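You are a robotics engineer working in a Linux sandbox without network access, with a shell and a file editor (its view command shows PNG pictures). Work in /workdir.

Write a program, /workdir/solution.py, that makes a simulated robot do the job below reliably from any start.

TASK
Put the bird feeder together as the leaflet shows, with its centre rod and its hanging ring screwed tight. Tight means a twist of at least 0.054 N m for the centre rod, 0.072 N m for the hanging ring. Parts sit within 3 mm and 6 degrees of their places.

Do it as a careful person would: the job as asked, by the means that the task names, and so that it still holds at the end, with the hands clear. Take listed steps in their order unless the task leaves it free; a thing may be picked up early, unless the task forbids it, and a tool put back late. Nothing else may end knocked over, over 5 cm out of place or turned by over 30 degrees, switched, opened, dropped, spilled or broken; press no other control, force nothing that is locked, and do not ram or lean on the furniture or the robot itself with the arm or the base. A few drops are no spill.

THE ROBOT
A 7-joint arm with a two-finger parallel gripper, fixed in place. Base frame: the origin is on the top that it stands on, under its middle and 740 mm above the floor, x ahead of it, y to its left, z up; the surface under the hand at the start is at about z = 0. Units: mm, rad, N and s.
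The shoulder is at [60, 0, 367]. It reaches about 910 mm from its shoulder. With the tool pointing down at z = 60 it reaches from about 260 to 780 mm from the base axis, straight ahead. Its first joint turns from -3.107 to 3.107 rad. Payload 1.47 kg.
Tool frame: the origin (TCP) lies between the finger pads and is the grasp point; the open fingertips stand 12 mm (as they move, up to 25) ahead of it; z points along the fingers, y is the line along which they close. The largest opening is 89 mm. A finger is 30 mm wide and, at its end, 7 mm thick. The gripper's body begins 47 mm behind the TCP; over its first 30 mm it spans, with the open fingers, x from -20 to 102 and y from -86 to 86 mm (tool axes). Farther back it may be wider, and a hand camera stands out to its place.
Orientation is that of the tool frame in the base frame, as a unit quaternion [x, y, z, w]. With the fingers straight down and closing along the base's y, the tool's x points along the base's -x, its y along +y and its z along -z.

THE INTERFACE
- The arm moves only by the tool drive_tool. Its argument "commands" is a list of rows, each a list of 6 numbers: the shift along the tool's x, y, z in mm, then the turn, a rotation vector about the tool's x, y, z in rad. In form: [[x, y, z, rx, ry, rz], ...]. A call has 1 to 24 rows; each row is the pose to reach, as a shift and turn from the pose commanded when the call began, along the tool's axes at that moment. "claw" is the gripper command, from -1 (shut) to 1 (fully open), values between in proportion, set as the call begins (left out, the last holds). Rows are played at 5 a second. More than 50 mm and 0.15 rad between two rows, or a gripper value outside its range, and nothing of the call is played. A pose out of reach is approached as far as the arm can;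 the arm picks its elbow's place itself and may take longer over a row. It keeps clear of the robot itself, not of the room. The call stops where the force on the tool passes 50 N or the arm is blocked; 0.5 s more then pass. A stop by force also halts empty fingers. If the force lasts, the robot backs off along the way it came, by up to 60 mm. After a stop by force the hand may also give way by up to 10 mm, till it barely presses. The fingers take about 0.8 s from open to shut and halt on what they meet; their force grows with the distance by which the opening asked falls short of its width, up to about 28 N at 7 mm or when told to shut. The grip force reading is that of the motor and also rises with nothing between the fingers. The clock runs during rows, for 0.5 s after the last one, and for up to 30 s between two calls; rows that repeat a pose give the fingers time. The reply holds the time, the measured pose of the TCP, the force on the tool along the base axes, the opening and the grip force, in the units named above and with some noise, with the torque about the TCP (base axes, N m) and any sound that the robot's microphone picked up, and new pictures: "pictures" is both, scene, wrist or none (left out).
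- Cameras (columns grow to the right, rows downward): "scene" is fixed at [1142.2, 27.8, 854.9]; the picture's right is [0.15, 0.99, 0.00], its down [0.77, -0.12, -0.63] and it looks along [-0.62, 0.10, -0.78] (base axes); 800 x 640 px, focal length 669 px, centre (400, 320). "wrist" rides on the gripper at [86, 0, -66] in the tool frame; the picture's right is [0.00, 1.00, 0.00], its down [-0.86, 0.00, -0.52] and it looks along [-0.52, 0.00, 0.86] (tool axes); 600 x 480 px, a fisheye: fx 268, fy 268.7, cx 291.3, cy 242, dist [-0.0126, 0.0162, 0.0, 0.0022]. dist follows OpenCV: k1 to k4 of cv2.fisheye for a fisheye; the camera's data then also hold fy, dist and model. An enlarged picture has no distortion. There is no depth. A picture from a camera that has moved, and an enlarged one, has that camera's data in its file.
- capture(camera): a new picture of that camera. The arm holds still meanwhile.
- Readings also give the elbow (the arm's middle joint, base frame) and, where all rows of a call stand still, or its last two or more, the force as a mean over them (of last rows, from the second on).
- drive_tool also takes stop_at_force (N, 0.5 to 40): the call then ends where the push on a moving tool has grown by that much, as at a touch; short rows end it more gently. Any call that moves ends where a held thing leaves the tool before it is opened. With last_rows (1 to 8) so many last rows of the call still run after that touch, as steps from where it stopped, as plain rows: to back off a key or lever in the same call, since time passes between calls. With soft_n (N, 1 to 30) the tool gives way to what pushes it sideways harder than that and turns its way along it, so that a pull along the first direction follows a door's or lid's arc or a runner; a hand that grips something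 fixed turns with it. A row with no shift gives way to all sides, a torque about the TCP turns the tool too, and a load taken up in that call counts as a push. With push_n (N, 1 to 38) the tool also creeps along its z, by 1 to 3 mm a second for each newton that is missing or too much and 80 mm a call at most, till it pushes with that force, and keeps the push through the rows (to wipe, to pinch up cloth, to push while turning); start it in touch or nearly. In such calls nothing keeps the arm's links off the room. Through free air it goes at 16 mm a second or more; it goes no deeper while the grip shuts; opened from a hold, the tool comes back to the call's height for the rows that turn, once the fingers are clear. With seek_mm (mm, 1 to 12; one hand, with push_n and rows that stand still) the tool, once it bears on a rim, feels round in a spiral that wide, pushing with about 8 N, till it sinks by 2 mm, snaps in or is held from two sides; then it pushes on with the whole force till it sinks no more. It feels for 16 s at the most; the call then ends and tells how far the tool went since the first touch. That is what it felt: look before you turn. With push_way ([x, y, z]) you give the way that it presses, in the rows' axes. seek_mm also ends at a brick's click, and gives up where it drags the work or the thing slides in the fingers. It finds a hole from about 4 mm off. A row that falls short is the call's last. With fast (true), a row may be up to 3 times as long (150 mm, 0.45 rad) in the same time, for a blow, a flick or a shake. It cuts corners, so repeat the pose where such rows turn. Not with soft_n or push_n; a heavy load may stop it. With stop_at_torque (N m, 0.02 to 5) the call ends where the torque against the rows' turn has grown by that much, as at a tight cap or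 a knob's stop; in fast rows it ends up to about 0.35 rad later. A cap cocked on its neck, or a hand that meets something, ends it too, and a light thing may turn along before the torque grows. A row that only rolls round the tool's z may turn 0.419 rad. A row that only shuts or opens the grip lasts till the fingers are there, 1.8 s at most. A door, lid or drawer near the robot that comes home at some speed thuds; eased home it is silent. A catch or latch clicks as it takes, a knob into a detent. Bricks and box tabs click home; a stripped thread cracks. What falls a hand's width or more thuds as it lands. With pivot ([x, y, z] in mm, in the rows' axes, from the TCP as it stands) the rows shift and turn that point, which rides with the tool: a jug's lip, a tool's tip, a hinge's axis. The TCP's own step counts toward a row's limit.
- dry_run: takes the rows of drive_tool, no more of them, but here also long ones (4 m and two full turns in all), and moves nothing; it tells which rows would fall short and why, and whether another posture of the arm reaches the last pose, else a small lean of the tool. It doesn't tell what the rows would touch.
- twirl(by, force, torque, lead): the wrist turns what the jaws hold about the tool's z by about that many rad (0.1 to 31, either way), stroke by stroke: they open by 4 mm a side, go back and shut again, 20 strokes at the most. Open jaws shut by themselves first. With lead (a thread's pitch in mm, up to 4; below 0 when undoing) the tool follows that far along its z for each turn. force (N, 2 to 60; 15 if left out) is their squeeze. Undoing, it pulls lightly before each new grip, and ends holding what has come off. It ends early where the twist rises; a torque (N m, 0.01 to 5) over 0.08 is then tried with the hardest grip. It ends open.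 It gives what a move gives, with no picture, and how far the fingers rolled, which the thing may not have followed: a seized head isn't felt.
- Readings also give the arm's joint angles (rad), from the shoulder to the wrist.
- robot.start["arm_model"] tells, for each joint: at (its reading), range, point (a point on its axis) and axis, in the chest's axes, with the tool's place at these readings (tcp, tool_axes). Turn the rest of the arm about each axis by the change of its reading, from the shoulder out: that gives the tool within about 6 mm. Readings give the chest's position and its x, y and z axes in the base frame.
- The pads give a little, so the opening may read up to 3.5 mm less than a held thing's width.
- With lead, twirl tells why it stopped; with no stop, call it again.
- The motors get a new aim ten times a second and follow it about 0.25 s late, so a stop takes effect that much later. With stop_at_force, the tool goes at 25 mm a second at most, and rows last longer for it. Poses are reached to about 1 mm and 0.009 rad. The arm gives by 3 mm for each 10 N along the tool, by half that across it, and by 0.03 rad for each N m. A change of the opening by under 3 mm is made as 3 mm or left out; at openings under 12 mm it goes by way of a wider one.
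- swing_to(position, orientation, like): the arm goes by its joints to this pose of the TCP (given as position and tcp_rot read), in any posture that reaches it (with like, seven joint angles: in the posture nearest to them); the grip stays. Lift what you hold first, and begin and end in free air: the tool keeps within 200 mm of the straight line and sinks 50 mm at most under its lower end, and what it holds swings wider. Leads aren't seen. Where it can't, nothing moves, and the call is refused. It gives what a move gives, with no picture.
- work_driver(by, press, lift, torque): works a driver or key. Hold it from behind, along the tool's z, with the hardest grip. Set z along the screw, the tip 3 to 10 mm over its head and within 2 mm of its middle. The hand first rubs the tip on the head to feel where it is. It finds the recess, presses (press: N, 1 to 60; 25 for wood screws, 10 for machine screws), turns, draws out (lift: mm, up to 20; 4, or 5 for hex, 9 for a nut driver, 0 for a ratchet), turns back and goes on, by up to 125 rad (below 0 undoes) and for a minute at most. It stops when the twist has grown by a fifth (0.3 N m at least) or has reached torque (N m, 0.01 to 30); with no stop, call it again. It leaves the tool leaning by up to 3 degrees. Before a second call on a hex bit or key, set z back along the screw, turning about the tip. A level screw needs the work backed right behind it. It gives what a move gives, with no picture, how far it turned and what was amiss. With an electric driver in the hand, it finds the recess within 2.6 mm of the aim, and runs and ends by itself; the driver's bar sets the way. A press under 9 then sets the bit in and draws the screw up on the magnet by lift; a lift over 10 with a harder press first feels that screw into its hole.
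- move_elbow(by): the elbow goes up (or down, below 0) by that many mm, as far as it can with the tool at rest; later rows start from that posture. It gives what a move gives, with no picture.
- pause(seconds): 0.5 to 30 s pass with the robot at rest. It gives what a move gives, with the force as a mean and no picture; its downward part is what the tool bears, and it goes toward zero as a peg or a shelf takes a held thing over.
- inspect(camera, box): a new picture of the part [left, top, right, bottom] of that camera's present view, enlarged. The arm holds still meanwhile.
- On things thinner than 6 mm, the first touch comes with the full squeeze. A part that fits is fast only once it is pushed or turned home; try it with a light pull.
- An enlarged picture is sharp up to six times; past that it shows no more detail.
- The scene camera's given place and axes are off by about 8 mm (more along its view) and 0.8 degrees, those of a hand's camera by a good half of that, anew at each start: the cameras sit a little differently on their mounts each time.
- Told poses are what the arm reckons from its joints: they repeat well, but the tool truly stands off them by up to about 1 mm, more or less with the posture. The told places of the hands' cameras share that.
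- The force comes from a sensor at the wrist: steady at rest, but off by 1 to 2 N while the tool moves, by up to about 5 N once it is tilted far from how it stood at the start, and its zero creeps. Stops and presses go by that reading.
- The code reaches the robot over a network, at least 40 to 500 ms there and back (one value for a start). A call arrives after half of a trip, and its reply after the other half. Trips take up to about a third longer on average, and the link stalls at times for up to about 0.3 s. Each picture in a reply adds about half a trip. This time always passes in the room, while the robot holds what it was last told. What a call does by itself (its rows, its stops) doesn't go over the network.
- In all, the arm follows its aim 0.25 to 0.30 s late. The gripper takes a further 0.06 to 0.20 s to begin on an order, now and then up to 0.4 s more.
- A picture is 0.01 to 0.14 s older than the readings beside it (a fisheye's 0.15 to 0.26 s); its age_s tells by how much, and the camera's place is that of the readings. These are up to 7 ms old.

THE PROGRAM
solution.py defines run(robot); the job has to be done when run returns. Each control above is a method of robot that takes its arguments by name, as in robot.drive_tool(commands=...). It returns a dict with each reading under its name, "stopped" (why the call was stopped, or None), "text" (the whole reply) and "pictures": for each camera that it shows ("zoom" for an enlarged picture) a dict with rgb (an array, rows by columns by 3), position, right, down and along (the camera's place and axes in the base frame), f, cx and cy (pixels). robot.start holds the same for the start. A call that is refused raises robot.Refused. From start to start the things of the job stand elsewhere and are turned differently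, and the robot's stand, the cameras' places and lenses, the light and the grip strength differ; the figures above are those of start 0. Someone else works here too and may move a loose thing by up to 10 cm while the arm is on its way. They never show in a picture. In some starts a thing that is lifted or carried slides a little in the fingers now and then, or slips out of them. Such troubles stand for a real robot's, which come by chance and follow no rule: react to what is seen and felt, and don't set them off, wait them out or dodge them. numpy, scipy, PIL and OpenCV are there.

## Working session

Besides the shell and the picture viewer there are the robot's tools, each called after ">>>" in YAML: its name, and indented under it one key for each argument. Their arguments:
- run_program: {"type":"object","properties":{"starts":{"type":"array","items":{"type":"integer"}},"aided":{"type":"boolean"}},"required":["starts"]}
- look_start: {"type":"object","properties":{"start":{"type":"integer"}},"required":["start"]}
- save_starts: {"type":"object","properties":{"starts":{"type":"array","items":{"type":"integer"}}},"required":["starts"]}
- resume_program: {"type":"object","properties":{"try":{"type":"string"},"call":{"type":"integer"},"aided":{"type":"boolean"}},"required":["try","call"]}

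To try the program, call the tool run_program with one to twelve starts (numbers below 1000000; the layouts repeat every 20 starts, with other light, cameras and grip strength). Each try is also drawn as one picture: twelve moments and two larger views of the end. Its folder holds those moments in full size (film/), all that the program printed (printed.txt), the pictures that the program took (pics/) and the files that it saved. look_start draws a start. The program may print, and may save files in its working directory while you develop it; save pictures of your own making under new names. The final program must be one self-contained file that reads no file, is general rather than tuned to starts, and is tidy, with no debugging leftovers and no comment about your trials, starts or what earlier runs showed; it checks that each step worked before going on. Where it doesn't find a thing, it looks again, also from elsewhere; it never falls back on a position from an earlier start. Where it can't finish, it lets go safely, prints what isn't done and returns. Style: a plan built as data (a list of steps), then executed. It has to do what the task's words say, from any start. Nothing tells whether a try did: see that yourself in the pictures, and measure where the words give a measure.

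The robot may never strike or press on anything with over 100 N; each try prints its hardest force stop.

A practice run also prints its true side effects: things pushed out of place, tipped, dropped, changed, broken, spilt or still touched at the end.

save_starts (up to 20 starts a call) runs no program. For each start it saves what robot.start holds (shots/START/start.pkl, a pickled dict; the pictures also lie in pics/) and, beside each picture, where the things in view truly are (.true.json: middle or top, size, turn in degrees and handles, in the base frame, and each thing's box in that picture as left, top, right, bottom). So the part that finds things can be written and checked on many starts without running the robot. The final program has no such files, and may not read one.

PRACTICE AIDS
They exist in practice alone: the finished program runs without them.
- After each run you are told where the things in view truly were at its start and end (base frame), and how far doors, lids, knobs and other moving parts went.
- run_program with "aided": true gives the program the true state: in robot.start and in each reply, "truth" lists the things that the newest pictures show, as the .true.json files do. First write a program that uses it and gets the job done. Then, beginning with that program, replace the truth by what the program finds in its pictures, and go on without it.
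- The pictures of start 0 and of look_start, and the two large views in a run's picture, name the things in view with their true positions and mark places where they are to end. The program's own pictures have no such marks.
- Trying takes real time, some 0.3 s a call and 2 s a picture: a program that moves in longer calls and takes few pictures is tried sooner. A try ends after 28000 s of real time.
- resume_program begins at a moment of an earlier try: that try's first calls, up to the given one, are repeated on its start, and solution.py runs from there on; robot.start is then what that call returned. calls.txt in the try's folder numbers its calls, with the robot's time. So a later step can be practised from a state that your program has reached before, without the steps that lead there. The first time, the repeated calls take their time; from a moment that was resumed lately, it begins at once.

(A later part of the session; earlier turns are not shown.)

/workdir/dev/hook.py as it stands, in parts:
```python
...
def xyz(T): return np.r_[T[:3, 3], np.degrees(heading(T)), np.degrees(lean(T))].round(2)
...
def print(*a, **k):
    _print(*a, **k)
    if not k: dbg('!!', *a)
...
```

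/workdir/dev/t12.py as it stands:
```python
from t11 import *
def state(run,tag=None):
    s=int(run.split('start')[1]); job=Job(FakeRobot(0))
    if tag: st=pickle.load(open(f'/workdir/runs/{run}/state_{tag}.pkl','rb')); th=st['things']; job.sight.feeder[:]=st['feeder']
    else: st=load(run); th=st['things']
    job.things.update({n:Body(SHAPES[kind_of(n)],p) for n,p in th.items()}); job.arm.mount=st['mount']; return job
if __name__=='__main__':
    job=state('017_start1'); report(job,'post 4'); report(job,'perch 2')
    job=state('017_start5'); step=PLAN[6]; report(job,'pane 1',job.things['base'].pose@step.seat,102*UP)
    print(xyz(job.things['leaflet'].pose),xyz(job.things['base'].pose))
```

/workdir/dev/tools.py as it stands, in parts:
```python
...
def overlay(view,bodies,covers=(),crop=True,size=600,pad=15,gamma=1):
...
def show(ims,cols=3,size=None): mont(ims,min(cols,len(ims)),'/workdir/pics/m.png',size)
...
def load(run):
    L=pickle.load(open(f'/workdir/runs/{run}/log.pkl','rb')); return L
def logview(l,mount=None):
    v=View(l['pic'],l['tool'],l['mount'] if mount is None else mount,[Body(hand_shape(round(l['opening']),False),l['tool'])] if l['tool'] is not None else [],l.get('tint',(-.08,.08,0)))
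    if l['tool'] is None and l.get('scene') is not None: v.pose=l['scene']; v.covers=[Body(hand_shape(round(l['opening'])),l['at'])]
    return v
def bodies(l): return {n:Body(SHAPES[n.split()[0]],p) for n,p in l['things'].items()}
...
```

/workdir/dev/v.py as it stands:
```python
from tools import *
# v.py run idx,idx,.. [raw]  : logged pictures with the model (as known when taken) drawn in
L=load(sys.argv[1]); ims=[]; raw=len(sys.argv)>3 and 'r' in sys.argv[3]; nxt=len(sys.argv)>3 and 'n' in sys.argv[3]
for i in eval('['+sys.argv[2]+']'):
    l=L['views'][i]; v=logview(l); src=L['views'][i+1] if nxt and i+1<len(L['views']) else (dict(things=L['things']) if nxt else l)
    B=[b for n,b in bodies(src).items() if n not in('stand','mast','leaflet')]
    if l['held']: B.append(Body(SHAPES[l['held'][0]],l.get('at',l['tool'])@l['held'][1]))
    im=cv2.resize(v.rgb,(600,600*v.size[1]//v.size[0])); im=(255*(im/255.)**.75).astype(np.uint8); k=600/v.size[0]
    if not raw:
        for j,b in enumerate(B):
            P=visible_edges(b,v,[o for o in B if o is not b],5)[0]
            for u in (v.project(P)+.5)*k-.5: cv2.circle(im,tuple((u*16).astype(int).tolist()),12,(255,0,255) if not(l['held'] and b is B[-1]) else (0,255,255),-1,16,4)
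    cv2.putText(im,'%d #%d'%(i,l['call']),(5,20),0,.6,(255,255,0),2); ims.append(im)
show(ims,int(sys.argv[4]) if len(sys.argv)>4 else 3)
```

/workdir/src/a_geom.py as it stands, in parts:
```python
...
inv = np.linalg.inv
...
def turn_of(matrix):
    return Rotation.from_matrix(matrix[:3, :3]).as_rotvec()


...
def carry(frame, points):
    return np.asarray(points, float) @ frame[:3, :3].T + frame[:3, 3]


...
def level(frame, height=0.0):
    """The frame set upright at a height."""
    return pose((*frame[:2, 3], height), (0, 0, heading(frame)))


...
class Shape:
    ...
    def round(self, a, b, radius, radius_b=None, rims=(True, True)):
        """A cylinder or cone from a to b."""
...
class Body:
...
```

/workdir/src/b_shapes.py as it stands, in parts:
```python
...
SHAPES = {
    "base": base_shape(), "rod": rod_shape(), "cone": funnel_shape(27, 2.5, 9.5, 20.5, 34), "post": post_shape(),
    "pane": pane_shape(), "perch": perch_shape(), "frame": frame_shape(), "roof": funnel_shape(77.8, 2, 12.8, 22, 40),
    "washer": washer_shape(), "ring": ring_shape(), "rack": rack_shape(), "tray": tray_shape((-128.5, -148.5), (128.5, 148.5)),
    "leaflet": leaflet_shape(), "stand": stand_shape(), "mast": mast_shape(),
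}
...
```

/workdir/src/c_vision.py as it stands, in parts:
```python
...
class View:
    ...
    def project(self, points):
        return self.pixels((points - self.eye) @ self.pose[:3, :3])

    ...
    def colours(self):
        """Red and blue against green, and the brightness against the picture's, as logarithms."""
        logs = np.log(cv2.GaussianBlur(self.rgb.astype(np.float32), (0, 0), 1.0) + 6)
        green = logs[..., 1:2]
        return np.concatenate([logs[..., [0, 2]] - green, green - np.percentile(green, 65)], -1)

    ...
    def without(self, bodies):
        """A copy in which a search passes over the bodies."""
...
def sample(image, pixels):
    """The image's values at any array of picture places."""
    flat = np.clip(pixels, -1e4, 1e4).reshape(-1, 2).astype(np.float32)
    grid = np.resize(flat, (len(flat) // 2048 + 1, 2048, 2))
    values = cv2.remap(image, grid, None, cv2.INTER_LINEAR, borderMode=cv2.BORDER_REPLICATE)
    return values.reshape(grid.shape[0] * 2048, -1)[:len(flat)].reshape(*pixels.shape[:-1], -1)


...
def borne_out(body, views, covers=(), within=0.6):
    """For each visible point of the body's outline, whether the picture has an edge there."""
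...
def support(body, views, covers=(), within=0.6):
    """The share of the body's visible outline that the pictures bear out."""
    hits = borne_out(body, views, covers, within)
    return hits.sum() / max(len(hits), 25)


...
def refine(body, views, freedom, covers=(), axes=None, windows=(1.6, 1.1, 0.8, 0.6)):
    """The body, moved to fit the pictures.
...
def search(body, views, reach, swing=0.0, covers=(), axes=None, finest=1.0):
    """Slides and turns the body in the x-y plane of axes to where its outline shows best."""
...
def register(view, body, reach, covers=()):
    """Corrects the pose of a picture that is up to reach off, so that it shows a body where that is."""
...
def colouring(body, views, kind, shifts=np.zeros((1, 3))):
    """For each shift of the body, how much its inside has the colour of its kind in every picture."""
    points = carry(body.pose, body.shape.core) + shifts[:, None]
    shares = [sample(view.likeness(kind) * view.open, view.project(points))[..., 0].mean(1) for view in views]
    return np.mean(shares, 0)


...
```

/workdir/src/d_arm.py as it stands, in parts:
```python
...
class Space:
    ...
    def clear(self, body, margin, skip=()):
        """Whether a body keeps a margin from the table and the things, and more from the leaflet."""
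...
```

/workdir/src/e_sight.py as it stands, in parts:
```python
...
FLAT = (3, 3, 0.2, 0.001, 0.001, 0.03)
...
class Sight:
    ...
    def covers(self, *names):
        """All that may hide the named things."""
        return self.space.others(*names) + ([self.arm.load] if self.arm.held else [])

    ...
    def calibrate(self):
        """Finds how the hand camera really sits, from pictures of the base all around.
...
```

>>> run_program:
  starts: [3,9]

```text
start 3: the program ran to its end; ended at 124 s after 58 calls; force stops 0; side effects: bf rod is still touched; picture: runs/019_start3/film.png
truly, at the start (base frame, mm): feeder base middle [571.0, 108.0, 13.0], turned 132.0 degrees; seed cone middle [801.0, 42.0, 21.0], turned 128.0 degrees; grooved post middle [502.0, 325.0, 54.0], turned 135.0 degrees; clear pane middle [231.0, 292.0, 44.0], turned 135.0 degrees; perch middle [329.0, 194.0, 25.0], turned 135.0 degrees; grooved post middle [468.0, 359.0, 54.0], turned 135.0 degrees; clear pane middle [264.0, 325.0, 44.0], turned 135.0 degrees; perch middle [362.0, 228.0, 25.0], turned 135.0 degrees; grooved post middle [434.0, 393.0, 54.0], turned 135.0 degrees; clear pane middle [298.0, 359.0, 44.0], turned 135.0 degrees; perch middle [395.0, 261.0, 25.0], turned 135.0 degrees; grooved post middle [400.0, 427.0, 54.0], turned 135.0 degrees; clear pane middle [331.0, 392.0, 44.0], turned 135.0 degrees; perch middle [429.0, 294.0, 25.0], turned 135.0 degrees; top frame middle [878.0, -65.0, 16.0], turned 128.0 degrees; copper roof middle [701.0, -74.0, 24.0], turned 128.0 degrees
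truly, at the end (base frame, mm): feeder base middle [570.0, 108.0, 13.0], turned 132.0 degrees; seed cone middle [801.0, 42.0, 21.0], turned 128.0 degrees; grooved post middle [502.0, 325.0, 54.0], turned 135.0 degrees; clear pane middle [231.0, 292.0, 44.0], turned 135.0 degrees; perch middle [329.0, 194.0, 25.0], turned 135.0 degrees; grooved post middle [468.0, 359.0, 54.0], turned 135.0 degrees; clear pane middle [264.0, 325.0, 44.0], turned 135.0 degrees; perch middle [362.0, 228.0, 25.0], turned 135.0 degrees; grooved post middle [434.0, 393.0, 54.0], turned 135.0 degrees; clear pane middle [298.0, 359.0, 44.0], turned 135.0 degrees; perch middle [395.0, 261.0, 25.0], turned 135.0 degrees; grooved post middle [400.0, 427.0, 54.0], turned 135.0 degrees; clear pane middle [331.0, 392.0, 44.0], turned 135.0 degrees; perch middle [429.0, 294.0, 25.0], turned 135.0 degrees; top frame middle [878.0, -65.0, 16.0], turned 128.0 degrees; copper roof middle [701.0, -74.0, 24.0], turned 128.0 degrees
== survey call 26 real 84
Traceback (most recent call last):
  File "solution.py", line 2062, in run
    (dev_main if 'dev_main' in globals() else _run)(_Robot(robot))
    ~~~~~~~~~~~~~~~~~~~~~~~~~~~~~~~~~~~~~~~~~~~~~~~^^^^^^^^^^^^^^^
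  File "solution.py", line 2086, in dev_main
    job.fit(step); _save(job, step.name)
    ~~~~~~~^^^^^^
  File "solution.py", line 1985, in fit
    self.screw(step)
    ~~~~~~~~~~^^^^^^
  File "solution.py", line 1939, in screw
    tight = self.stroke(step, position - PRESS * UP, zero)
  File "solution.py", line 1909, in stroke
    arm.roll(max(np.pi / 2 - arm.joints.wrist_turn(arm.aim), 0), position, 0.3, stop_at_torque=0.08)
    ~~~~~~~~^^^^^^^^^^^^^^^^^^^^^^^^^^^^^^^^^^^^^^^^^^^^^^^^^^^^^^^^^^^^^^^^^^^^^^^^^^^^^^^^^^^^^^^^
  File "solution.py", line 1099, in roll
    self.drive([np.r_[carry(inv(self.aim), position), 0, 0, share * angle] for share in shares], **options)
    ~~~~~~~~~~^^^^^^^^^^^^^^^^^^^^^^^^^^^^^^^^^^^^^^^^^^^^^^^^^^^^^^^^^^^^^^^^^^^^^^^^^^^^^^^^^^^^^^^^^^^^^
  File "solution.py", line 1078, in drive
    return self.read(self.robot.drive_tool(commands=rows, **options), way)
                     ~~~~~~~~~~~~~~~~~~~~~^^^^^^^^^^^^^^^^^^^^^^^^^^
  File "solution.py", line 2031, in call
    t = _time.time(); a = getattr(s.r, name)(**k); _CALLS[0] += 1
                          ~~~~~~~~~~~~~~~~~~^^^^^
Refused: row 1 steps farther than a row can; nothing moved
calls 57 pictures 18 real 174 s cpu 46 s

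start 9: the program ran to its end; ended at 316 s after 145 calls; force stops 0; side effects: bf rod is still touched; picture: runs/019_start9/film.png
truly, at the start (base frame, mm): feeder base middle [419.0, 65.0, 13.0], turned 43.0 degrees; seed cone middle [381.0, -156.0, 21.0], turned 46.0 degrees; grooved post middle [679.0, 134.0, 54.0], turned 45.0 degrees; clear pane middle [646.0, 405.0, 44.0], turned 45.0 degrees; perch middle [548.0, 308.0, 25.0], turned 45.0 degrees; grooved post middle [713.0, 168.0, 54.0], turned 45.0 degrees; clear pane middle [679.0, 372.0, 44.0], turned 45.0 degrees; perch middle [581.0, 274.0, 25.0], turned 45.0 degrees; grooved post middle [747.0, 202.0, 54.0], turned 45.0 degrees; clear pane middle [712.0, 339.0, 44.0], turned 45.0 degrees; perch middle [614.0, 241.0, 25.0], turned 45.0 degrees; grooved post middle [781.0, 236.0, 54.0], turned 45.0 degrees; clear pane middle [745.0, 305.0, 44.0], turned 45.0 degrees; perch middle [648.0, 208.0, 25.0], turned 45.0 degrees; top frame middle [286.0, -248.0, 16.0], turned 46.0 degrees; copper roof middle [252.0, -74.0, 24.0], turned 46.0 degrees
truly, at the end (base frame, mm): feeder base middle [417.0, 66.0, 13.0], turned 40.0 degrees; seed cone middle [381.0, -156.0, 21.0], turned 46.0 degrees; grooved post middle [679.0, 134.0, 54.0], turned 45.0 degrees; clear pane middle [646.0, 405.0, 44.0], turned 45.0 degrees; perch middle [548.0, 308.0, 25.0], turned 45.0 degrees; grooved post middle [713.0, 168.0, 54.0], turned 45.0 degrees; clear pane middle [679.0, 372.0, 44.0], turned 45.0 degrees; perch middle [581.0, 274.0, 25.0], turned 45.0 degrees; grooved post middle [747.0, 202.0, 54.0], turned 45.0 degrees; clear pane middle [712.0, 339.0, 44.0], turned 45.0 degrees;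 perch middle [614.0, 241.0, 25.0], turned 45.0 degrees; grooved post middle [781.0, 236.0, 54.0], turned 45.0 degrees; clear pane middle [745.0, 305.0, 44.0], turned 45.0 degrees; perch middle [648.0, 208.0, 25.0], turned 45.0 degrees; top frame middle [286.0, -248.0, 16.0], turned 46.0 degrees; copper roof middle [252.0, -74.0, 24.0], turned 46.0 degrees
== survey call 26 real 210
rod 1: nothing bears the part in its place
rod 1: nothing bears the part in its place
rod 1: nothing bears the part in its place
rod 1: nothing bears the part in its place
rod 1: nothing bears the part in its place
rod 1: nothing bears the part in its place
rod 1: the part was set down
Traceback (most recent call last):
  File "solution.py", line 2062, in run
    (dev_main if 'dev_main' in globals() else _run)(_Robot(robot))
    ~~~~~~~~~~~~~~~~~~~~~~~~~~~~~~~~~~~~~~~~~~~~~~~^^^^^^^^^^^^^^^
  File "solution.py", line 2086, in dev_main
    job.fit(step); _save(job, step.name)
    ~~~~~~~^^^^^^
  File "solution.py", line 1985, in fit
    self.screw(step)
    ~~~~~~~~~~^^^^^^
  File "solution.py", line 1939, in screw
    tight = self.stroke(step, position - PRESS * UP, zero)
  File "solution.py", line 1909, in stroke
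    arm.roll(max(np.pi / 2 - arm.joints.wrist_turn(arm.aim), 0), position, 0.3, stop_at_torque=0.08)
    ~~~~~~~~^^^^^^^^^^^^^^^^^^^^^^^^^^^^^^^^^^^^^^^^^^^^^^^^^^^^^^^^^^^^^^^^^^^^^^^^^^^^^^^^^^^^^^^^
  File "solution.py", line 1099, in roll
    self.drive([np.r_[carry(inv(self.aim), position), 0, 0, share * angle] for share in shares], **options)
    ~~~~~~~~~~^^^^^^^^^^^^^^^^^^^^^^^^^^^^^^^^^^^^^^^^^^^^^^^^^^^^^^^^^^^^^^^^^^^^^^^^^^^^^^^^^^^^^^^^^^^^^
  File "solution.py", line 1078, in drive
    return self.read(self.robot.drive_tool(commands=rows, **options), way)
                     ~~~~~~~~~~~~~~~~~~~~~^^^^^^^^^^^^^^^^^^^^^^^^^^
  File "solution.py", line 2031, in call
    t = _time.time(); a = getattr(s.r, name)(**k); _CALLS[0] += 1
                          ~~~~~~~~~~~~~~~~~~^^^^^
Refused: row 1 steps farther than a row can; nothing moved
calls 144 pictures 48 real 587 s cpu 239 s
```

```bash
cd /workdir; cut -c1-200 runs/019_start3/dbg.log | head -30; cut -c1-200 runs/019_start9/dbg.log | sed -n 9,60p; cd dev; python3 v.py 019_start9 "11,13,14,16" r 2
```

```text
#14 p5 calibrated [0.87 0.84 0.92 0.88] [570.41 107.45   0.35  42.66   0.  ]
#20 p7 relocate rack 0.73 [502.55 325.05   0.4  135.19   0.07]
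#20 p7 survey rack [502.55 325.05   0.   135.19   0.  ] lost []
#26 p9 relocate tray 0.88 [771.13 -68.45  -0.28 128.04   0.07]
#26 p9 survey tray [771.13 -68.45   0.   128.04   0.  ] lost ['ring', 'washer', 'roof', 'frame', 'cone']
#26 p9 spot ring 0.62 [ 746.27 -193.66    4.    119.79    0.  ]
#26 p9 spot washer 0.85 [ 811.43 -146.63    4.     16.28    0.  ]
#26 p9 spot roof 0.81 [700.96 -74.44   4.    24.88   0.  ]
#26 p9 spot frame 0.86 [877.98 -65.09   4.    38.15   0.  ]
#26 p9 spot cone 0.92 [800.71  42.     4.     0.46   0.  ]
#26 p9 !! == survey call 26 real 84
#26 p9 plan rod 1 final grip 0 [365.27 461.42 151.85  60.19]
#30 p10 confirm rod 1 0.97 [-0.5   0.75 -0.04  0.  ]
#33 p10 gap 9.6 [ 0.2 -0.2 -0.2]
#40 p12 follow base 0.92 [0.1  0.34 0.4  0.16]
#41 p13 side view 0.90 [0.06 1.07 1.51] [-5.11  4.85  3.  ]
#41 p13 load 0.90 [-0.06 -0.31  0.11] [ 0.   -0.   -0.01] ['0.86/199', '0.98/129']
#43 p13 lower [-0.65  0.1  -0.03] [-0.7 -0.4  0.2]
#44 p13 start thread 15 [ 0.1 -0.2 -0.2] [0.05 0.   0.02] None
#49 p15 follow base 0.88 [ 0.03 -0.47  0.45  0.  ]
#49 p15 above rod 1 0.96 [-0.06  0.09 -0.04] 0.96 1.2
#54 p17 follow base 0.90 [-0.68  0.26  0.04 -0.08]
#54 p17 above rod 1 0.94 [-0.35 -0.08 -0.3 ] 0.95 1.3
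#57 p17 gap 10.0 [-0.1 -0.7 -0.4]
Traceback (most recent call last):
  File "solution.py", line 2062, in run
    (dev_main if 'dev_main' in globals() else _run)(_Robot(robot))
    ~~~~~~~~~~~~~~~~~~~~~~~~~~~~~~~~~~~~~~~~~~~~~~~^^^^^^^^^^^^^^^
  File "solution.py", line 2086, in dev_main
    job.fit(step); _save(job, step.name)
#26 p9 relocate tray 0.69 [ 268.4  -143.31    0.16   46.98    0.17]
#26 p9 survey tray [ 268.4  -143.31    0.     46.98    0.  ] lost ['ring', 'washer', 'roof', 'frame', 'cone']
#26 p9 spot ring 0.51 [ 136.16 -135.98    4.     38.26    0.  ]
#26 p9 spot washer 0.75 [ 196.07 -195.27    7.02    4.32   13.56]
#26 p9 spot roof 0.33 [251.51 -75.23   4.     6.91   0.  ]
#26 p9 spot frame 0.40 [ 287.08 -248.34    4.     46.79    0.  ]
#26 p9 spot cone 0.61 [ 380.82 -156.12    4.     20.89    0.  ]
#26 p9 !! == survey call 26 real 210
#26 p9 plan rod 1 final grip 3 [809.83 269.73 148.56  15.65]
#30 p10 confirm rod 1 0.96 [0.98 0.56 0.02 0.  ]
#33 p10 gap 10.0 [0.6 0.4 0.3]
#40 p12 follow base 0.89 [ 0.65 -0.92  1.33 -0.01]
#41 p13 side view 0.83 [-0.51  0.98  3.07] [-4.1   9.27  7.03]
#41 p13 load 0.82 [-5.35  4.23  0.11] [-1.89  3.94 -0.37] ['0.80/314', '0.89/98']
#41 p13 replan (True, 'base')
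#45 p15 follow base 0.88 [-0.2   0.45  1.27 -0.02]
#46 p16 side view 0.83 [-0.17  1.21  2.8 ] [-4.4   9.44  6.66]
#46 p16 load 0.81 [-0.02  0.29  0.05] [-0.09 -0.04 -0.64] ['0.79/323', '0.89/105']
#48 p16 lower [ 0.08 -0.22 -6.95] [ 0.1 -2.3  0.3]
#48 p16 !! rod 1: nothing bears the part in its place
#53 p18 follow base 0.87 [-0.98  0.34  1.27 -1.08]
#54 p19 side view 0.85 [-0.36  1.31  2.61] [-4.51  9.14  6.3 ]
#54 p19 load 0.83 [-0.11 -0.15 -0.03] [ 0.14  0.06 -0.25] ['0.80/321', '0.90/105']
#56 p19 lower [ 0.43 -1.45 -6.98] [-0.2 -2.5  0.7]
#56 p19 !! rod 1: nothing bears the part in its place
#61 p21 follow base 0.90 [-0.55  0.22  1.44 -0.82]
#62 p22 side view 0.82 [-0.51  0.98  3.14] [-4.57 10.38  7.58]
#62 p22 load 0.83 [-0.32 -0.04 -0.02] [-0.03 -0.02 -0.8 ] ['0.81/316', '0.90/106']
#64 p22 lower [ 0.89 -0.76 -7.77] [-0.3 -2.9  1.2]
#64 p22 !! rod 1: nothing bears the part in its place
#65 p22 replan (False, 'rack')
#71 p24 follow rack 0.62 [-0.48 -0.74  3.   -0.05]
#72 p25 side view 0.88 [0.37 1.42 3.8 ] [-3.9  12.5   6.48]
#72 p25 load 0.78 [-0.03  7.78 -0.07] [ 2.77 -6.55  0.8 ] ['0.73/294', '0.92/104']
#72 p25 replan (True, 'base')
#77 p27 follow base 0.89 [-1.62  2.71  1.39 -0.47]
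#78 p28 side view 0.82 [1.56 1.94 2.41] [-5.03 10.96  7.25]
#78 p28 load 0.91 [-1.34  1.11  0.04] [-0.07 -0.03 -0.42] ['0.93/333', '0.85/146']
#80 p28 lower [ 0.31 -0.12 -7.91] [ 0.3  0.4 -0.6]
#80 p28 !! rod 1: nothing bears the part in its place
#85 p30 follow base 0.87 [-0.06  0.11  1.17  0.07]
#86 p31 side view 0.83 [1.63 1.85 2.1 ] [-5.19 11.52  7.99]
#86 p31 load 0.89 [-0.96  0.89 -0.05] [ 0.    0.   -0.02] ['0.93/330', '0.81/142']
#88 p31 lower [ 0.55 -0.2  -8.28] [ 0.1  0.3 -0.8]
#88 p31 !! rod 1: nothing bears the part in its place
#93 p33 follow base 0.86 [-0.04 -0.24  1.22 -0.08]
#94 p34 side view 0.83 [1.58 1.7  2.33] [-5.16 10.73  6.98]
#94 p34 load 0.92 [ 3.15 -9.52  0.13] [ 2.15 -5.29 -0.26] ['0.94/350', '0.87/144']
#94 p34 replan (True, 'base')
#99 p36 follow base 0.90 [ 1.34 -1.65  1.53  0.03]
#100 p37 side view 0.84 [-0.27  1.09  3.36] [-4.09 10.27  7.85]
#100 p37 load 0.81 [-0.94  1.04 -0.01] [ 0.1   0.04 -0.67] ['0.79/312', '0.86/108']
```

View /workdir/pics/m.png

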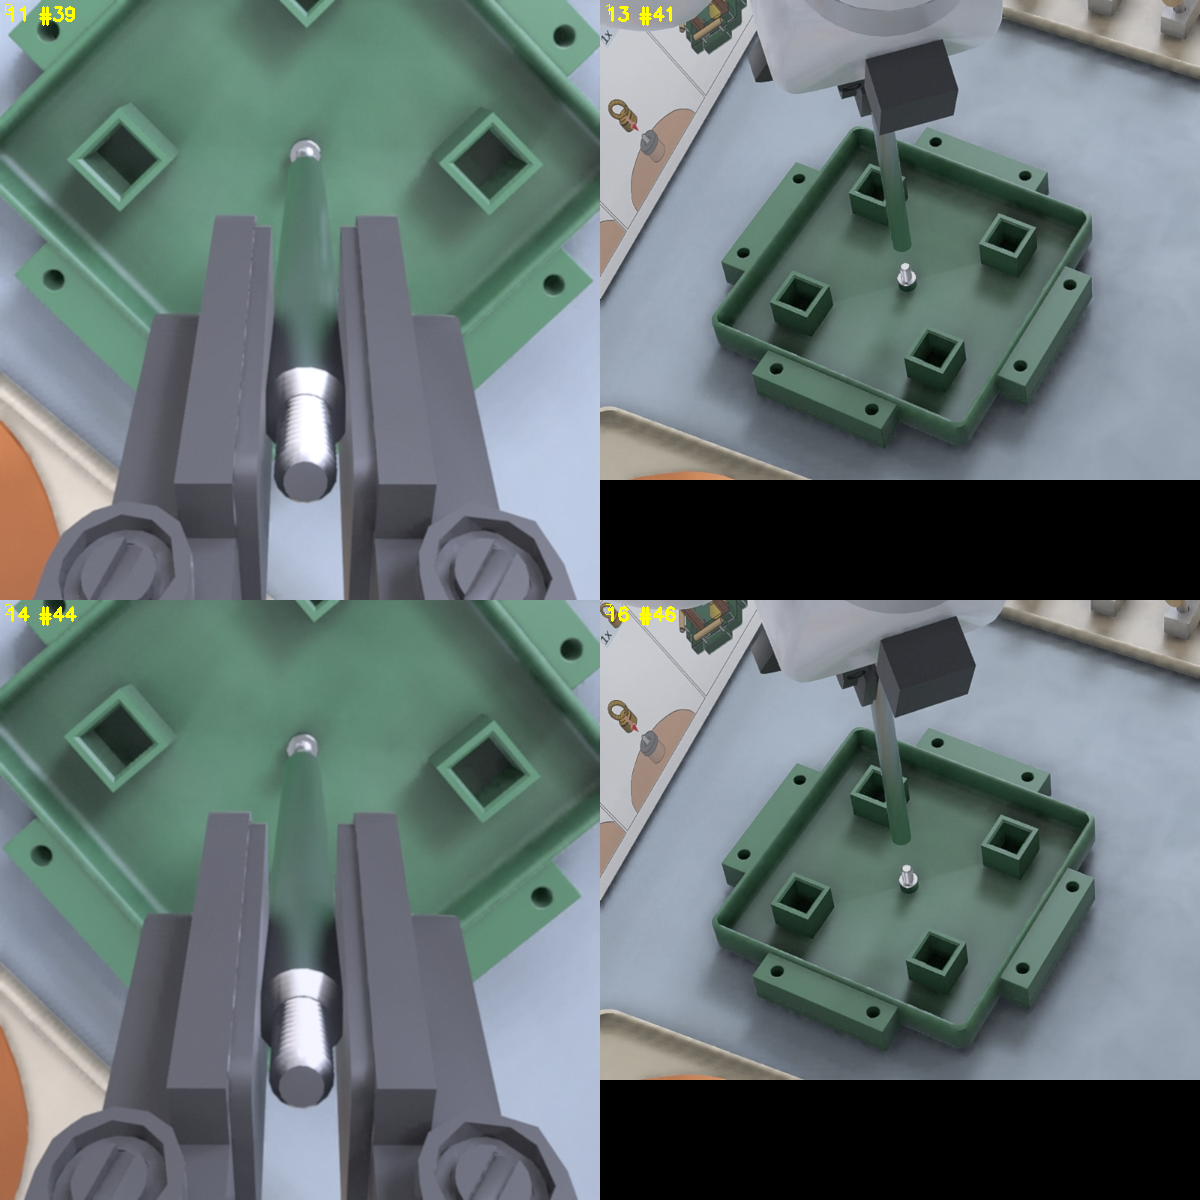

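```bash
cd /workdir; grep -E "spot|rod|load|lower" runs/018_start9/dbg.log | head -14 | cut -c1-160; cd dev; cat > t24.py <<'E'
from t12 import *
def loadcase(run,ids):
    """ids: wrist close view, scene view"""
    L=load(run); l=L['views'][ids[-1]]; job=state(run); job.things.clear(); job.things.update(bodies(l))
    arm=job.arm; arm.tool=l['at']; arm.opening=l['opening']; arm.held=Body(SHAPES[l['held'][0]],l['held'][1]); V=[logview(L['views'][i]) for i in ids]
    return job,V,L
if __name__=='__main__':
    run=sys.argv[1]; ids=eval(sys.argv[2]); job,V,L=loadcase(run,ids); arm=job.arm
    base=job.things['base']; register(V[1],base,6); V[1].slack=.7
    before=arm.load; after=Body(before.shape,arm.tool@L['views'][ids[-1]+1]['held'][1]) if L['views'][ids[-1]+1]['held'] else before
    print(xyz(before.pose),xyz(after.pose))
    for b in (before,after): print([('%.2f'%support(b,[v]),len(borne_out(b,[v]))) for v in V])
    show([overlay(v,[b],size=600,pad=40) for b in (before,after) for v in V],2)
E
python3 t24.py 019_start9 "11,13"
```

```text
#26 p9 spot ring 0.70 [ 136.12 -137.52    4.     48.19    0.  ]
#26 p9 spot washer 0.80 [ 195.51 -194.72    1.88  -22.28   11.19]
#26 p9 spot roof 0.83 [252.1  -74.95   4.    -5.12   0.  ]
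#26 p9 spot frame 0.86 [ 286.6  -248.92    4.     46.49    0.  ]
#26 p9 spot cone 0.76 [ 381.6  -156.54    4.     19.52    0.  ]
#26 p9 plan rod 1 final grip 3 [809.61 269.99 148.56  15.22]
#30 p10 confirm rod 1 0.96 [ 0.85  0.02 -0.01  0.  ]
#39 p11 load 0.78 [-1.64  0.99 -0.1 ] [-0.   -0.03 -0.34]
#42 p12 lower [-0.46 -0.58 -1.52] [-1.1 -0.8  0.1]
#48 p14 above rod 1 0.89 [0.39 0.18 0.  ] 0.89 1.1
#53 p16 above rod 1 0.84 [ 0.02  0.05 -0.17] 0.87 1.4
#98 p18 above rod 1 0.66 [0.42 0.25 0.01] 0.66 1.4
#98 p18 !! == rod 1 call 98 real 311
#110 p20 load 0.90 [-0.26 -0.07 -0.02] [-0.05  0.06 -0.21]
[420.06  64.61  43.63  88.09   0.17] [420.05  62.4   37.54  83.72   0.53]
[('0.71', 326), ('0.97', 91)]
[('0.80', 314), ('0.87', 98)]
```

View /workdir/pics/m.png

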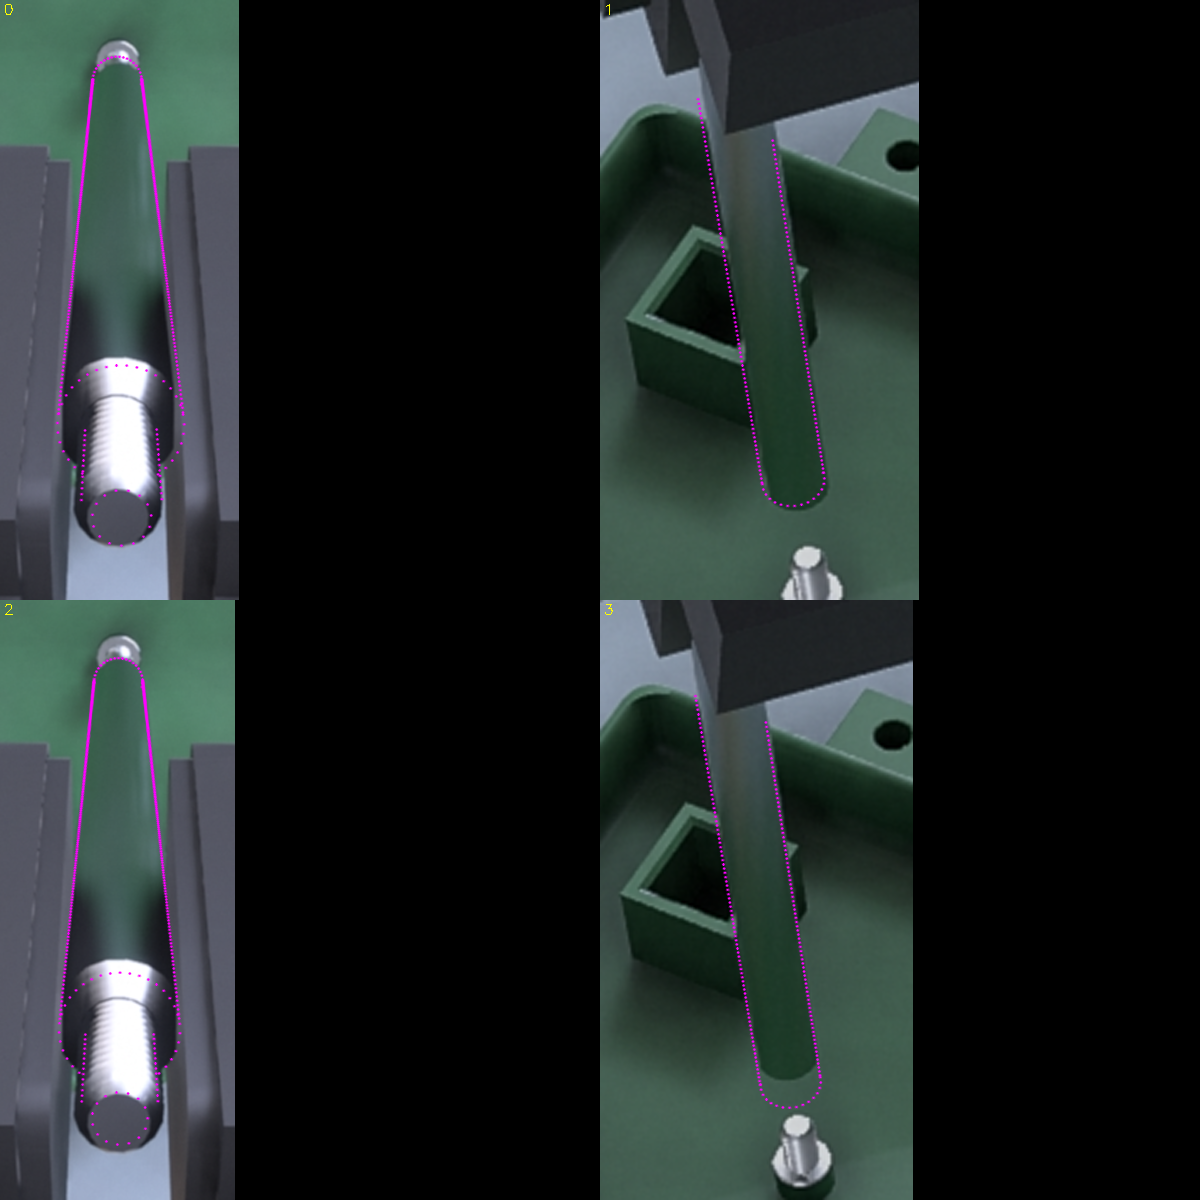

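```bash
cd /workdir/dev; head -6 ../runs/019_start9/dbg.log | cut -c1-150; python3 - <<'E'
from t12 import *
for run in ('018_start9','019_start9'):
    L=load(run); print(run,L['views'][8]['tint'],[xyz(L['views'][i]['tool']) for i in (8,9)])
    job=state(run,'survey'); V=[logview(L['views'][i]) for i in (8,9)]
    st=pickle.load(open('/workdir/runs/018_start9/state_survey.pkl','rb'))['things']
    for n in ('roof','frame','cone','ring','washer'):
        b=refine(Body(SHAPES[n],st[n]),V,FLAT); print(n,[round(float(support(b,[v])),2) for v in V],[round(float(colouring(b,[v],n)[0]),2) for v in V],[np.median(sample(v.colours(),v.project(carry(b.pose,b.shape.core))),0)-v.tint for v in V])
E
python3 v.py 019_start9 "8,9" n 2
```

```text
#14 p5 calibrated [0.73 0.67 0.69 0.74] [419.55  64.52  -0.26  43.18   0.  ]
#20 p7 relocate rack 0.62 [680.21 132.93   0.82  45.65   0.12]
#20 p7 survey rack [680.21 132.93   0.    45.65   0.  ] lost ['perch 4', 'perch 3', 'perch 2', 'perch 1', 'pane 1']
#20 p7 spot perch 4 0.35 [561.63 279.22   5.86  47.96  24.09]
#20 p7 spot perch 3 0.35 [561.63 279.22   5.86  47.96  24.09]
#20 p7 spot perch 2 0.35 [561.63 279.22   5.86  47.96  24.09]
018_start9 [-0.09  0.15 -0.  ] [array([ 367.4 , -101.7 ,  262.4 ,   22.37,  179.77]), array([ 262.5 , -253.9 ,  261.7 ,  -92.27,  179.84])]
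roof [0.82, 0.84] [0.86, 0.61] [array([ 0.68, -0.62, -0.59]), array([ 0.65, -0.58, -0.5 ])]
frame [0.87, 0.85] [0.69, 0.59] [array([-0.29, -0.31, -0.39]), array([-0.24, -0.29, -0.42])]
cone [0.86, 0.63] [0.67, 0.69] [array([ 0.27, -1.11,  0.12]), array([ 0.28, -0.95, -0.13])]
ring [0.73, 0.63] [0.74, 0.75] [array([ 0.33, -0.92, -0.34]), array([ 0.34, -1.03, -0.57])]
washer [0.65, 0.79] [0.86, 0.84] [array([ 0.09, -0.02, -1.03]), array([ 0.09, -0.01, -1.04])]
019_start9 [-0.09  0.15 -0.  ] [array([ 368.8 , -101.2 ,  260.4 ,   22.26,  180.  ]), array([ 262.5 , -255.8 ,  260.1 ,  -92.27,  179.84])]
roof [0.77, 0.54] [0.86, 0.61] [array([ 0.68, -0.63, -0.58]), array([ 0.65, -0.58, -0.49])]
frame [0.86, 0.8] [0.7, 0.59] [array([-0.29, -0.31, -0.38]), array([-0.23, -0.29, -0.44])]
cone [0.82, 0.47] [0.66, 0.76] [array([ 0.27, -1.15,  0.11]), array([ 0.28, -0.98, -0.17])]
ring [0.61, 0.59] [0.7, 0.68] [array([ 0.33, -0.89, -0.38]), array([ 0.36, -1.05, -0.67])]
washer [0.2, 0.88] [0.63, 0.86] [array([ 0.11, -0.06, -1.01]), array([ 0.09, -0.01, -1.04])]
```

View /workdir/pics/m.png

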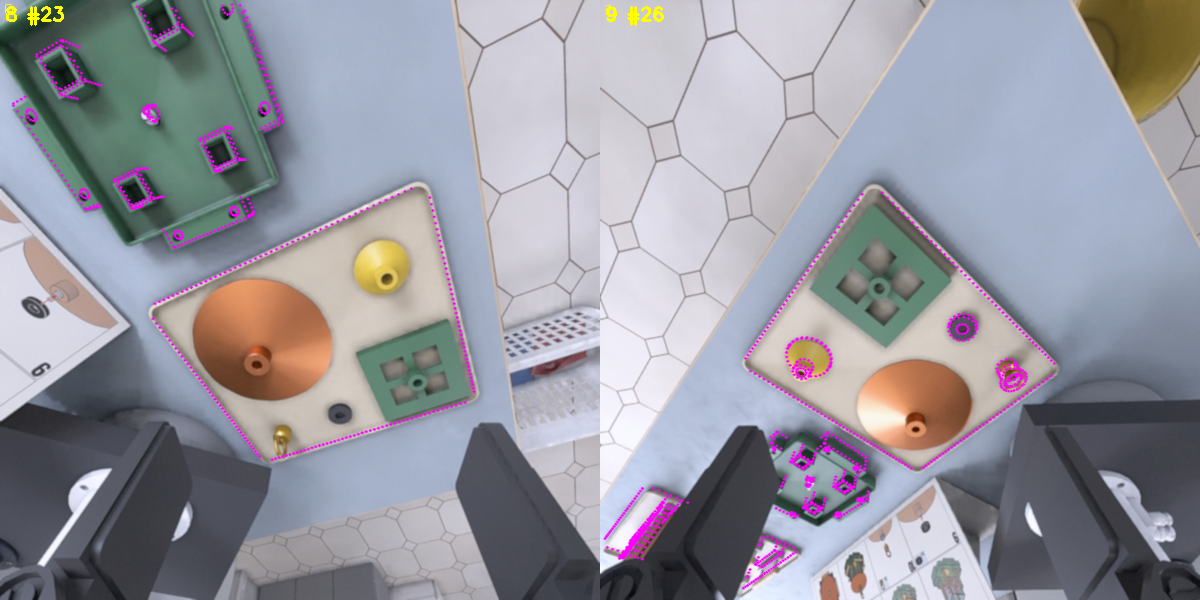

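```bash
cd /workdir/dev; grep calibrated ../runs/018_start*/dbg.log | cut -c1-150; python3 - <<'E'
from t12 import *
ims=[]
for run in ('018_start9','019_start9'):
    L=load(run); m0=L['views'][2]['mount']; print(run,(inv(m0)@L['mount'])[:3,3],turn_of(inv(m0)@L['mount'])*1000)
    job=state(run,'survey'); V=[logview(L['views'][i]) for i in (8,9)]
    job.things.pop('roof',0); job.things.pop('frame',0)
    for v in V: ims.append((v.without(job.sight.covers('roof')).open[...,None]*v.rgb).astype(np.uint8))
    print(xyz(job.things['leaflet'].pose), xyz(L['views'][9]['things']['leaflet']))
    for i in (2,3,4,5): print(xyz(L['views'][i]['tool']), xyz(L['views'][i+1]['things']['base']))
show(ims,4,400)
E
```

```text
../runs/018_start1/dbg.log:#14 p5 calibrated [0.88 0.85 0.89 0.87] [578.    40.88   0.1   44.03   0.  ]
../runs/018_start2/dbg.log:#14 p5 calibrated [0.9  0.86 0.91 0.88] [ 345.83 -336.34   -0.39   -0.26    0.  ]
../runs/018_start3/dbg.log:#14 p5 calibrated [0.87 0.84 0.92 0.87] [570.53 107.27   0.24  42.69   0.  ]
../runs/018_start5/dbg.log:#14 p5 calibrated [0.91 0.87 0.91 0.88] [425.8   63.5   -0.23  38.41   0.  ]
../runs/018_start6/dbg.log:#14 p5 calibrated [0.87 0.87 0.95 0.88] [593.5   37.09   0.08  42.06   0.  ]
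../runs/018_start8/dbg.log:#14 p5 calibrated [0.83 0.86 0.89 0.88] [553.42  11.51   0.1  -46.     0.  ]
../runs/018_start9/dbg.log:#14 p5 calibrated [0.81 0.83 0.88 0.87] [419.54  64.63  -0.1   42.83   0.  ]
018_start9 [0.38 0.98 6.79] [ 2.43  4.71 -6.45]
[348.22 227.47   0.    51.21   0.  ] [349.51 225.6    0.    50.57   0.  ]
[417.3   85.1  144.1  123.13 179.89] [435.1   56.39   0.    42.19   0.  ]
[405.6   36.2  143.9   68.1  151.27] [435.1   56.39   0.    42.19   0.  ]
[452.7   54.   144.1  -18.42 179.89] [435.1   56.39   0.    42.19   0.  ]
[ 414.7    32.9   144.1  -104.38  179.89] [419.54  64.63   0.    42.83   0.  ]
019_start9 [-0.19 -1.38  5.87] [-10.39   7.21 -13.2 ]
[350.41 229.58   0.    51.37   0.  ] [349.52 225.49   0.    50.57   0.  ]
[417.5   85.8  143.8  123.38 179.77] [435.1   56.39   0.    42.19   0.  ]
[405.8   36.5  143.9   67.79 151.66] [435.1   56.39   0.    42.19   0.  ]
[450.5   56.8  143.8  -17.72 179.77] [435.1   56.39   0.    42.19   0.  ]
[ 414.6    32.6   144.   -104.29  180.  ] [419.55  64.52   0.    43.18   0.  ]
```

View /workdir/pics/m.png

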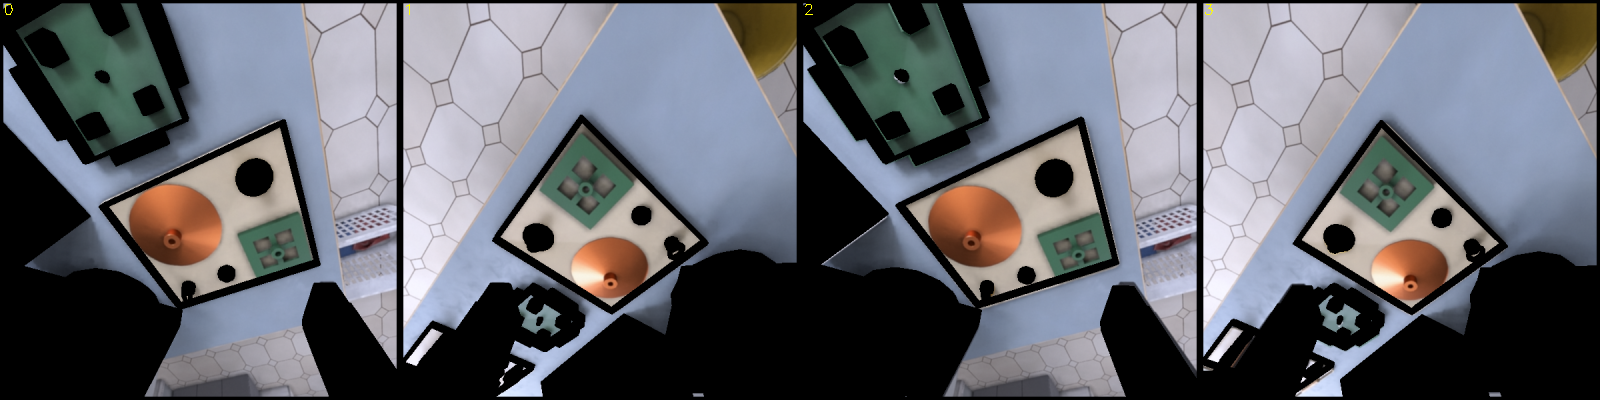

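```bash
cd /workdir/dev; cat > t25.py <<'E'
from t12 import *
def replay(run,verbose=True):
    L=load(run); job=state(run); job.things.clear(); job.things.update(bodies(L['views'][2])); job.arm.mount=L['views'][2]['mount']
    V=[logview(L['views'][i]) for i in (2,3,4,5)]; it=iter(V)
    job.sight.views=lambda *a,**k:[next(it)]; job.arm.angles=np.zeros(7)
    job.sight.calibrate(); m0=L['views'][2]['mount']
    print(run,(inv(m0)@job.arm.mount)[:3,3],turn_of(inv(m0)@job.arm.mount)*1000)
    return job,L
if __name__=='__main__':
  for run in ('018_start9','019_start9'):
    L=load(run); base=bodies(L['views'][2])['base']
    for i,reach in zip((2,3,4,5),(45,20,20,20)):
        v=[logview(L['views'][i])]; s=search(base,v,reach,.08); base=refine(s,v,(5,5,5,.01,.01,.03),windows=(3,2,1)); print(xyz(s.pose),xyz(base.pose),'%.2f'%support(base,v)); base=Body(base.shape,level(base.pose))
    job,L=replay(run)
  show([overlay(logview(L['views'][i],job.arm.mount),[job.things['base']]) for i in (2,3,4,5)],2)
E
python3 t25.py; grep -A0 -E "^(5|6|7|8|9|1[0-4]) " ../runs/019_start9/calls.log | cut -c1-220
```

```text
[417.1   67.19   0.    42.19   0.  ] [417.14  67.57   2.06  42.31   1.64] 0.46
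[421.14  65.57   0.    42.31   0.  ] [421.18  65.43   0.29  42.64   1.73] 0.44
[423.18  65.43   0.    42.64   0.  ] [424.16  65.15   2.64  42.37   1.68] 0.55
[420.16  61.15   0.    42.37   0.  ] [420.12  60.19   2.89  42.33   1.42] 0.57
calibrated [0.81 0.83 0.88 0.87] [419.54  64.63  -0.1   42.83   0.  ]
018_start9 [0.38 0.98 6.79] [ 2.43  4.71 -6.45]
[417.1   67.19   0.    42.19   0.  ] [416.85  67.49   3.15  42.24   1.33] 0.54
[418.85  67.49   0.    42.24   0.  ] [418.69  68.15   0.52  42.26   1.82] 0.47
[423.69  65.15   0.    42.26   0.  ] [424.19  65.11   2.06  42.37   1.84] 0.52
[420.19  61.11   0.    42.37   0.  ] [420.22  60.33   2.8   42.32   1.25] 0.58
calibrated [0.73 0.67 0.69 0.74] [419.55  64.52  -0.26  43.18   0.  ]
019_start9 [-0.19 -1.38  5.87] [-10.39   7.21 -13.2 ]
5 inspect {'camera': 'wrist', 'box': [124, 62, 451, 388]} pic 2
6 swing_to {'position': [405.5124640304304, 36.35174275501123, 144.23751059049087]} 0  -> 10.1 [405.7, 36.2, 143.9] f [0.0, 0.3, 0.0] m [-0.07, 0.02, 0.0] gap 88.8 q [ 0.06 -0.02 -0.11  2.73  1.1   0.53 -2.22] [] 2.1s
7 drive_tool {} 1 [0. 0. 0. 0. 0. 0.] -> 10.9 [405.8, 36.5, 143.9] f [0.4, 0.3, -0.1] m [-0.06, 0.07, 0.02] gap 88.8 q [ 0.06 -0.02 -0.11  2.73  1.1   0.53 -2.22] ['mean force: [0.19, 0.24, -0.04]'] 0.7s
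8 inspect {'camera': 'wrist', 'box': [154, 102, 429, 377]} pic 3
9 swing_to {'position': [450.5454895108464, 56.63186873138216, 144.0507054586135]} 0  -> 15.4 [450.7, 56.9, 143.8] f [0.2, 0.3, -0.1] m [-0.04, 0.04, 0.0] gap 88.8 q [ 0.15  0.11 -0.01  2.52 -0.01  0.51  0.46] [] 3.8s
10 drive_tool {} 1 [0. 0. 0. 0. 0. 0.] -> 16.2 [450.5, 56.8, 143.8] f [0.0, 0.1, -0.3] m [-0.02, 0.01, 0.0] gap 88.8 q [ 0.15  0.11 -0.01  2.52 -0.01  0.51  0.46] ['mean force: [0.07, 0.14, -0.11]'] 3.0s
11 inspect {'camera': 'wrist', 'box': [153, 83, 436, 366]} pic 4
12 swing_to {'position': [414.60606745401776, 32.62116461694207, 144.0507054586135]} 0  -> 19.3 [414.5, 32.4, 144.0] f [0.2, 0.2, -0.3] m [-0.03, 0.03, 0.0] gap 88.8 q [ 0.19  0.01 -0.1   2.66  0.    0.48  1.92] [] 2.3s
13 drive_tool {} 1 [0. 0. 0. 0. 0. 0.] -> 20.1 [414.6, 32.6, 144.0] f [0.3, 0.1, -0.3] m [-0.03, 0.05, 0.0] gap 88.8 q [ 0.19  0.01 -0.09  2.66  0.    0.48  1.91] ['mean force: [0.18, 0.08, -0.2]'] 0.7s
14 inspect {'camera': 'wrist', 'box': [153, 82, 437, 366]} pic 5
```

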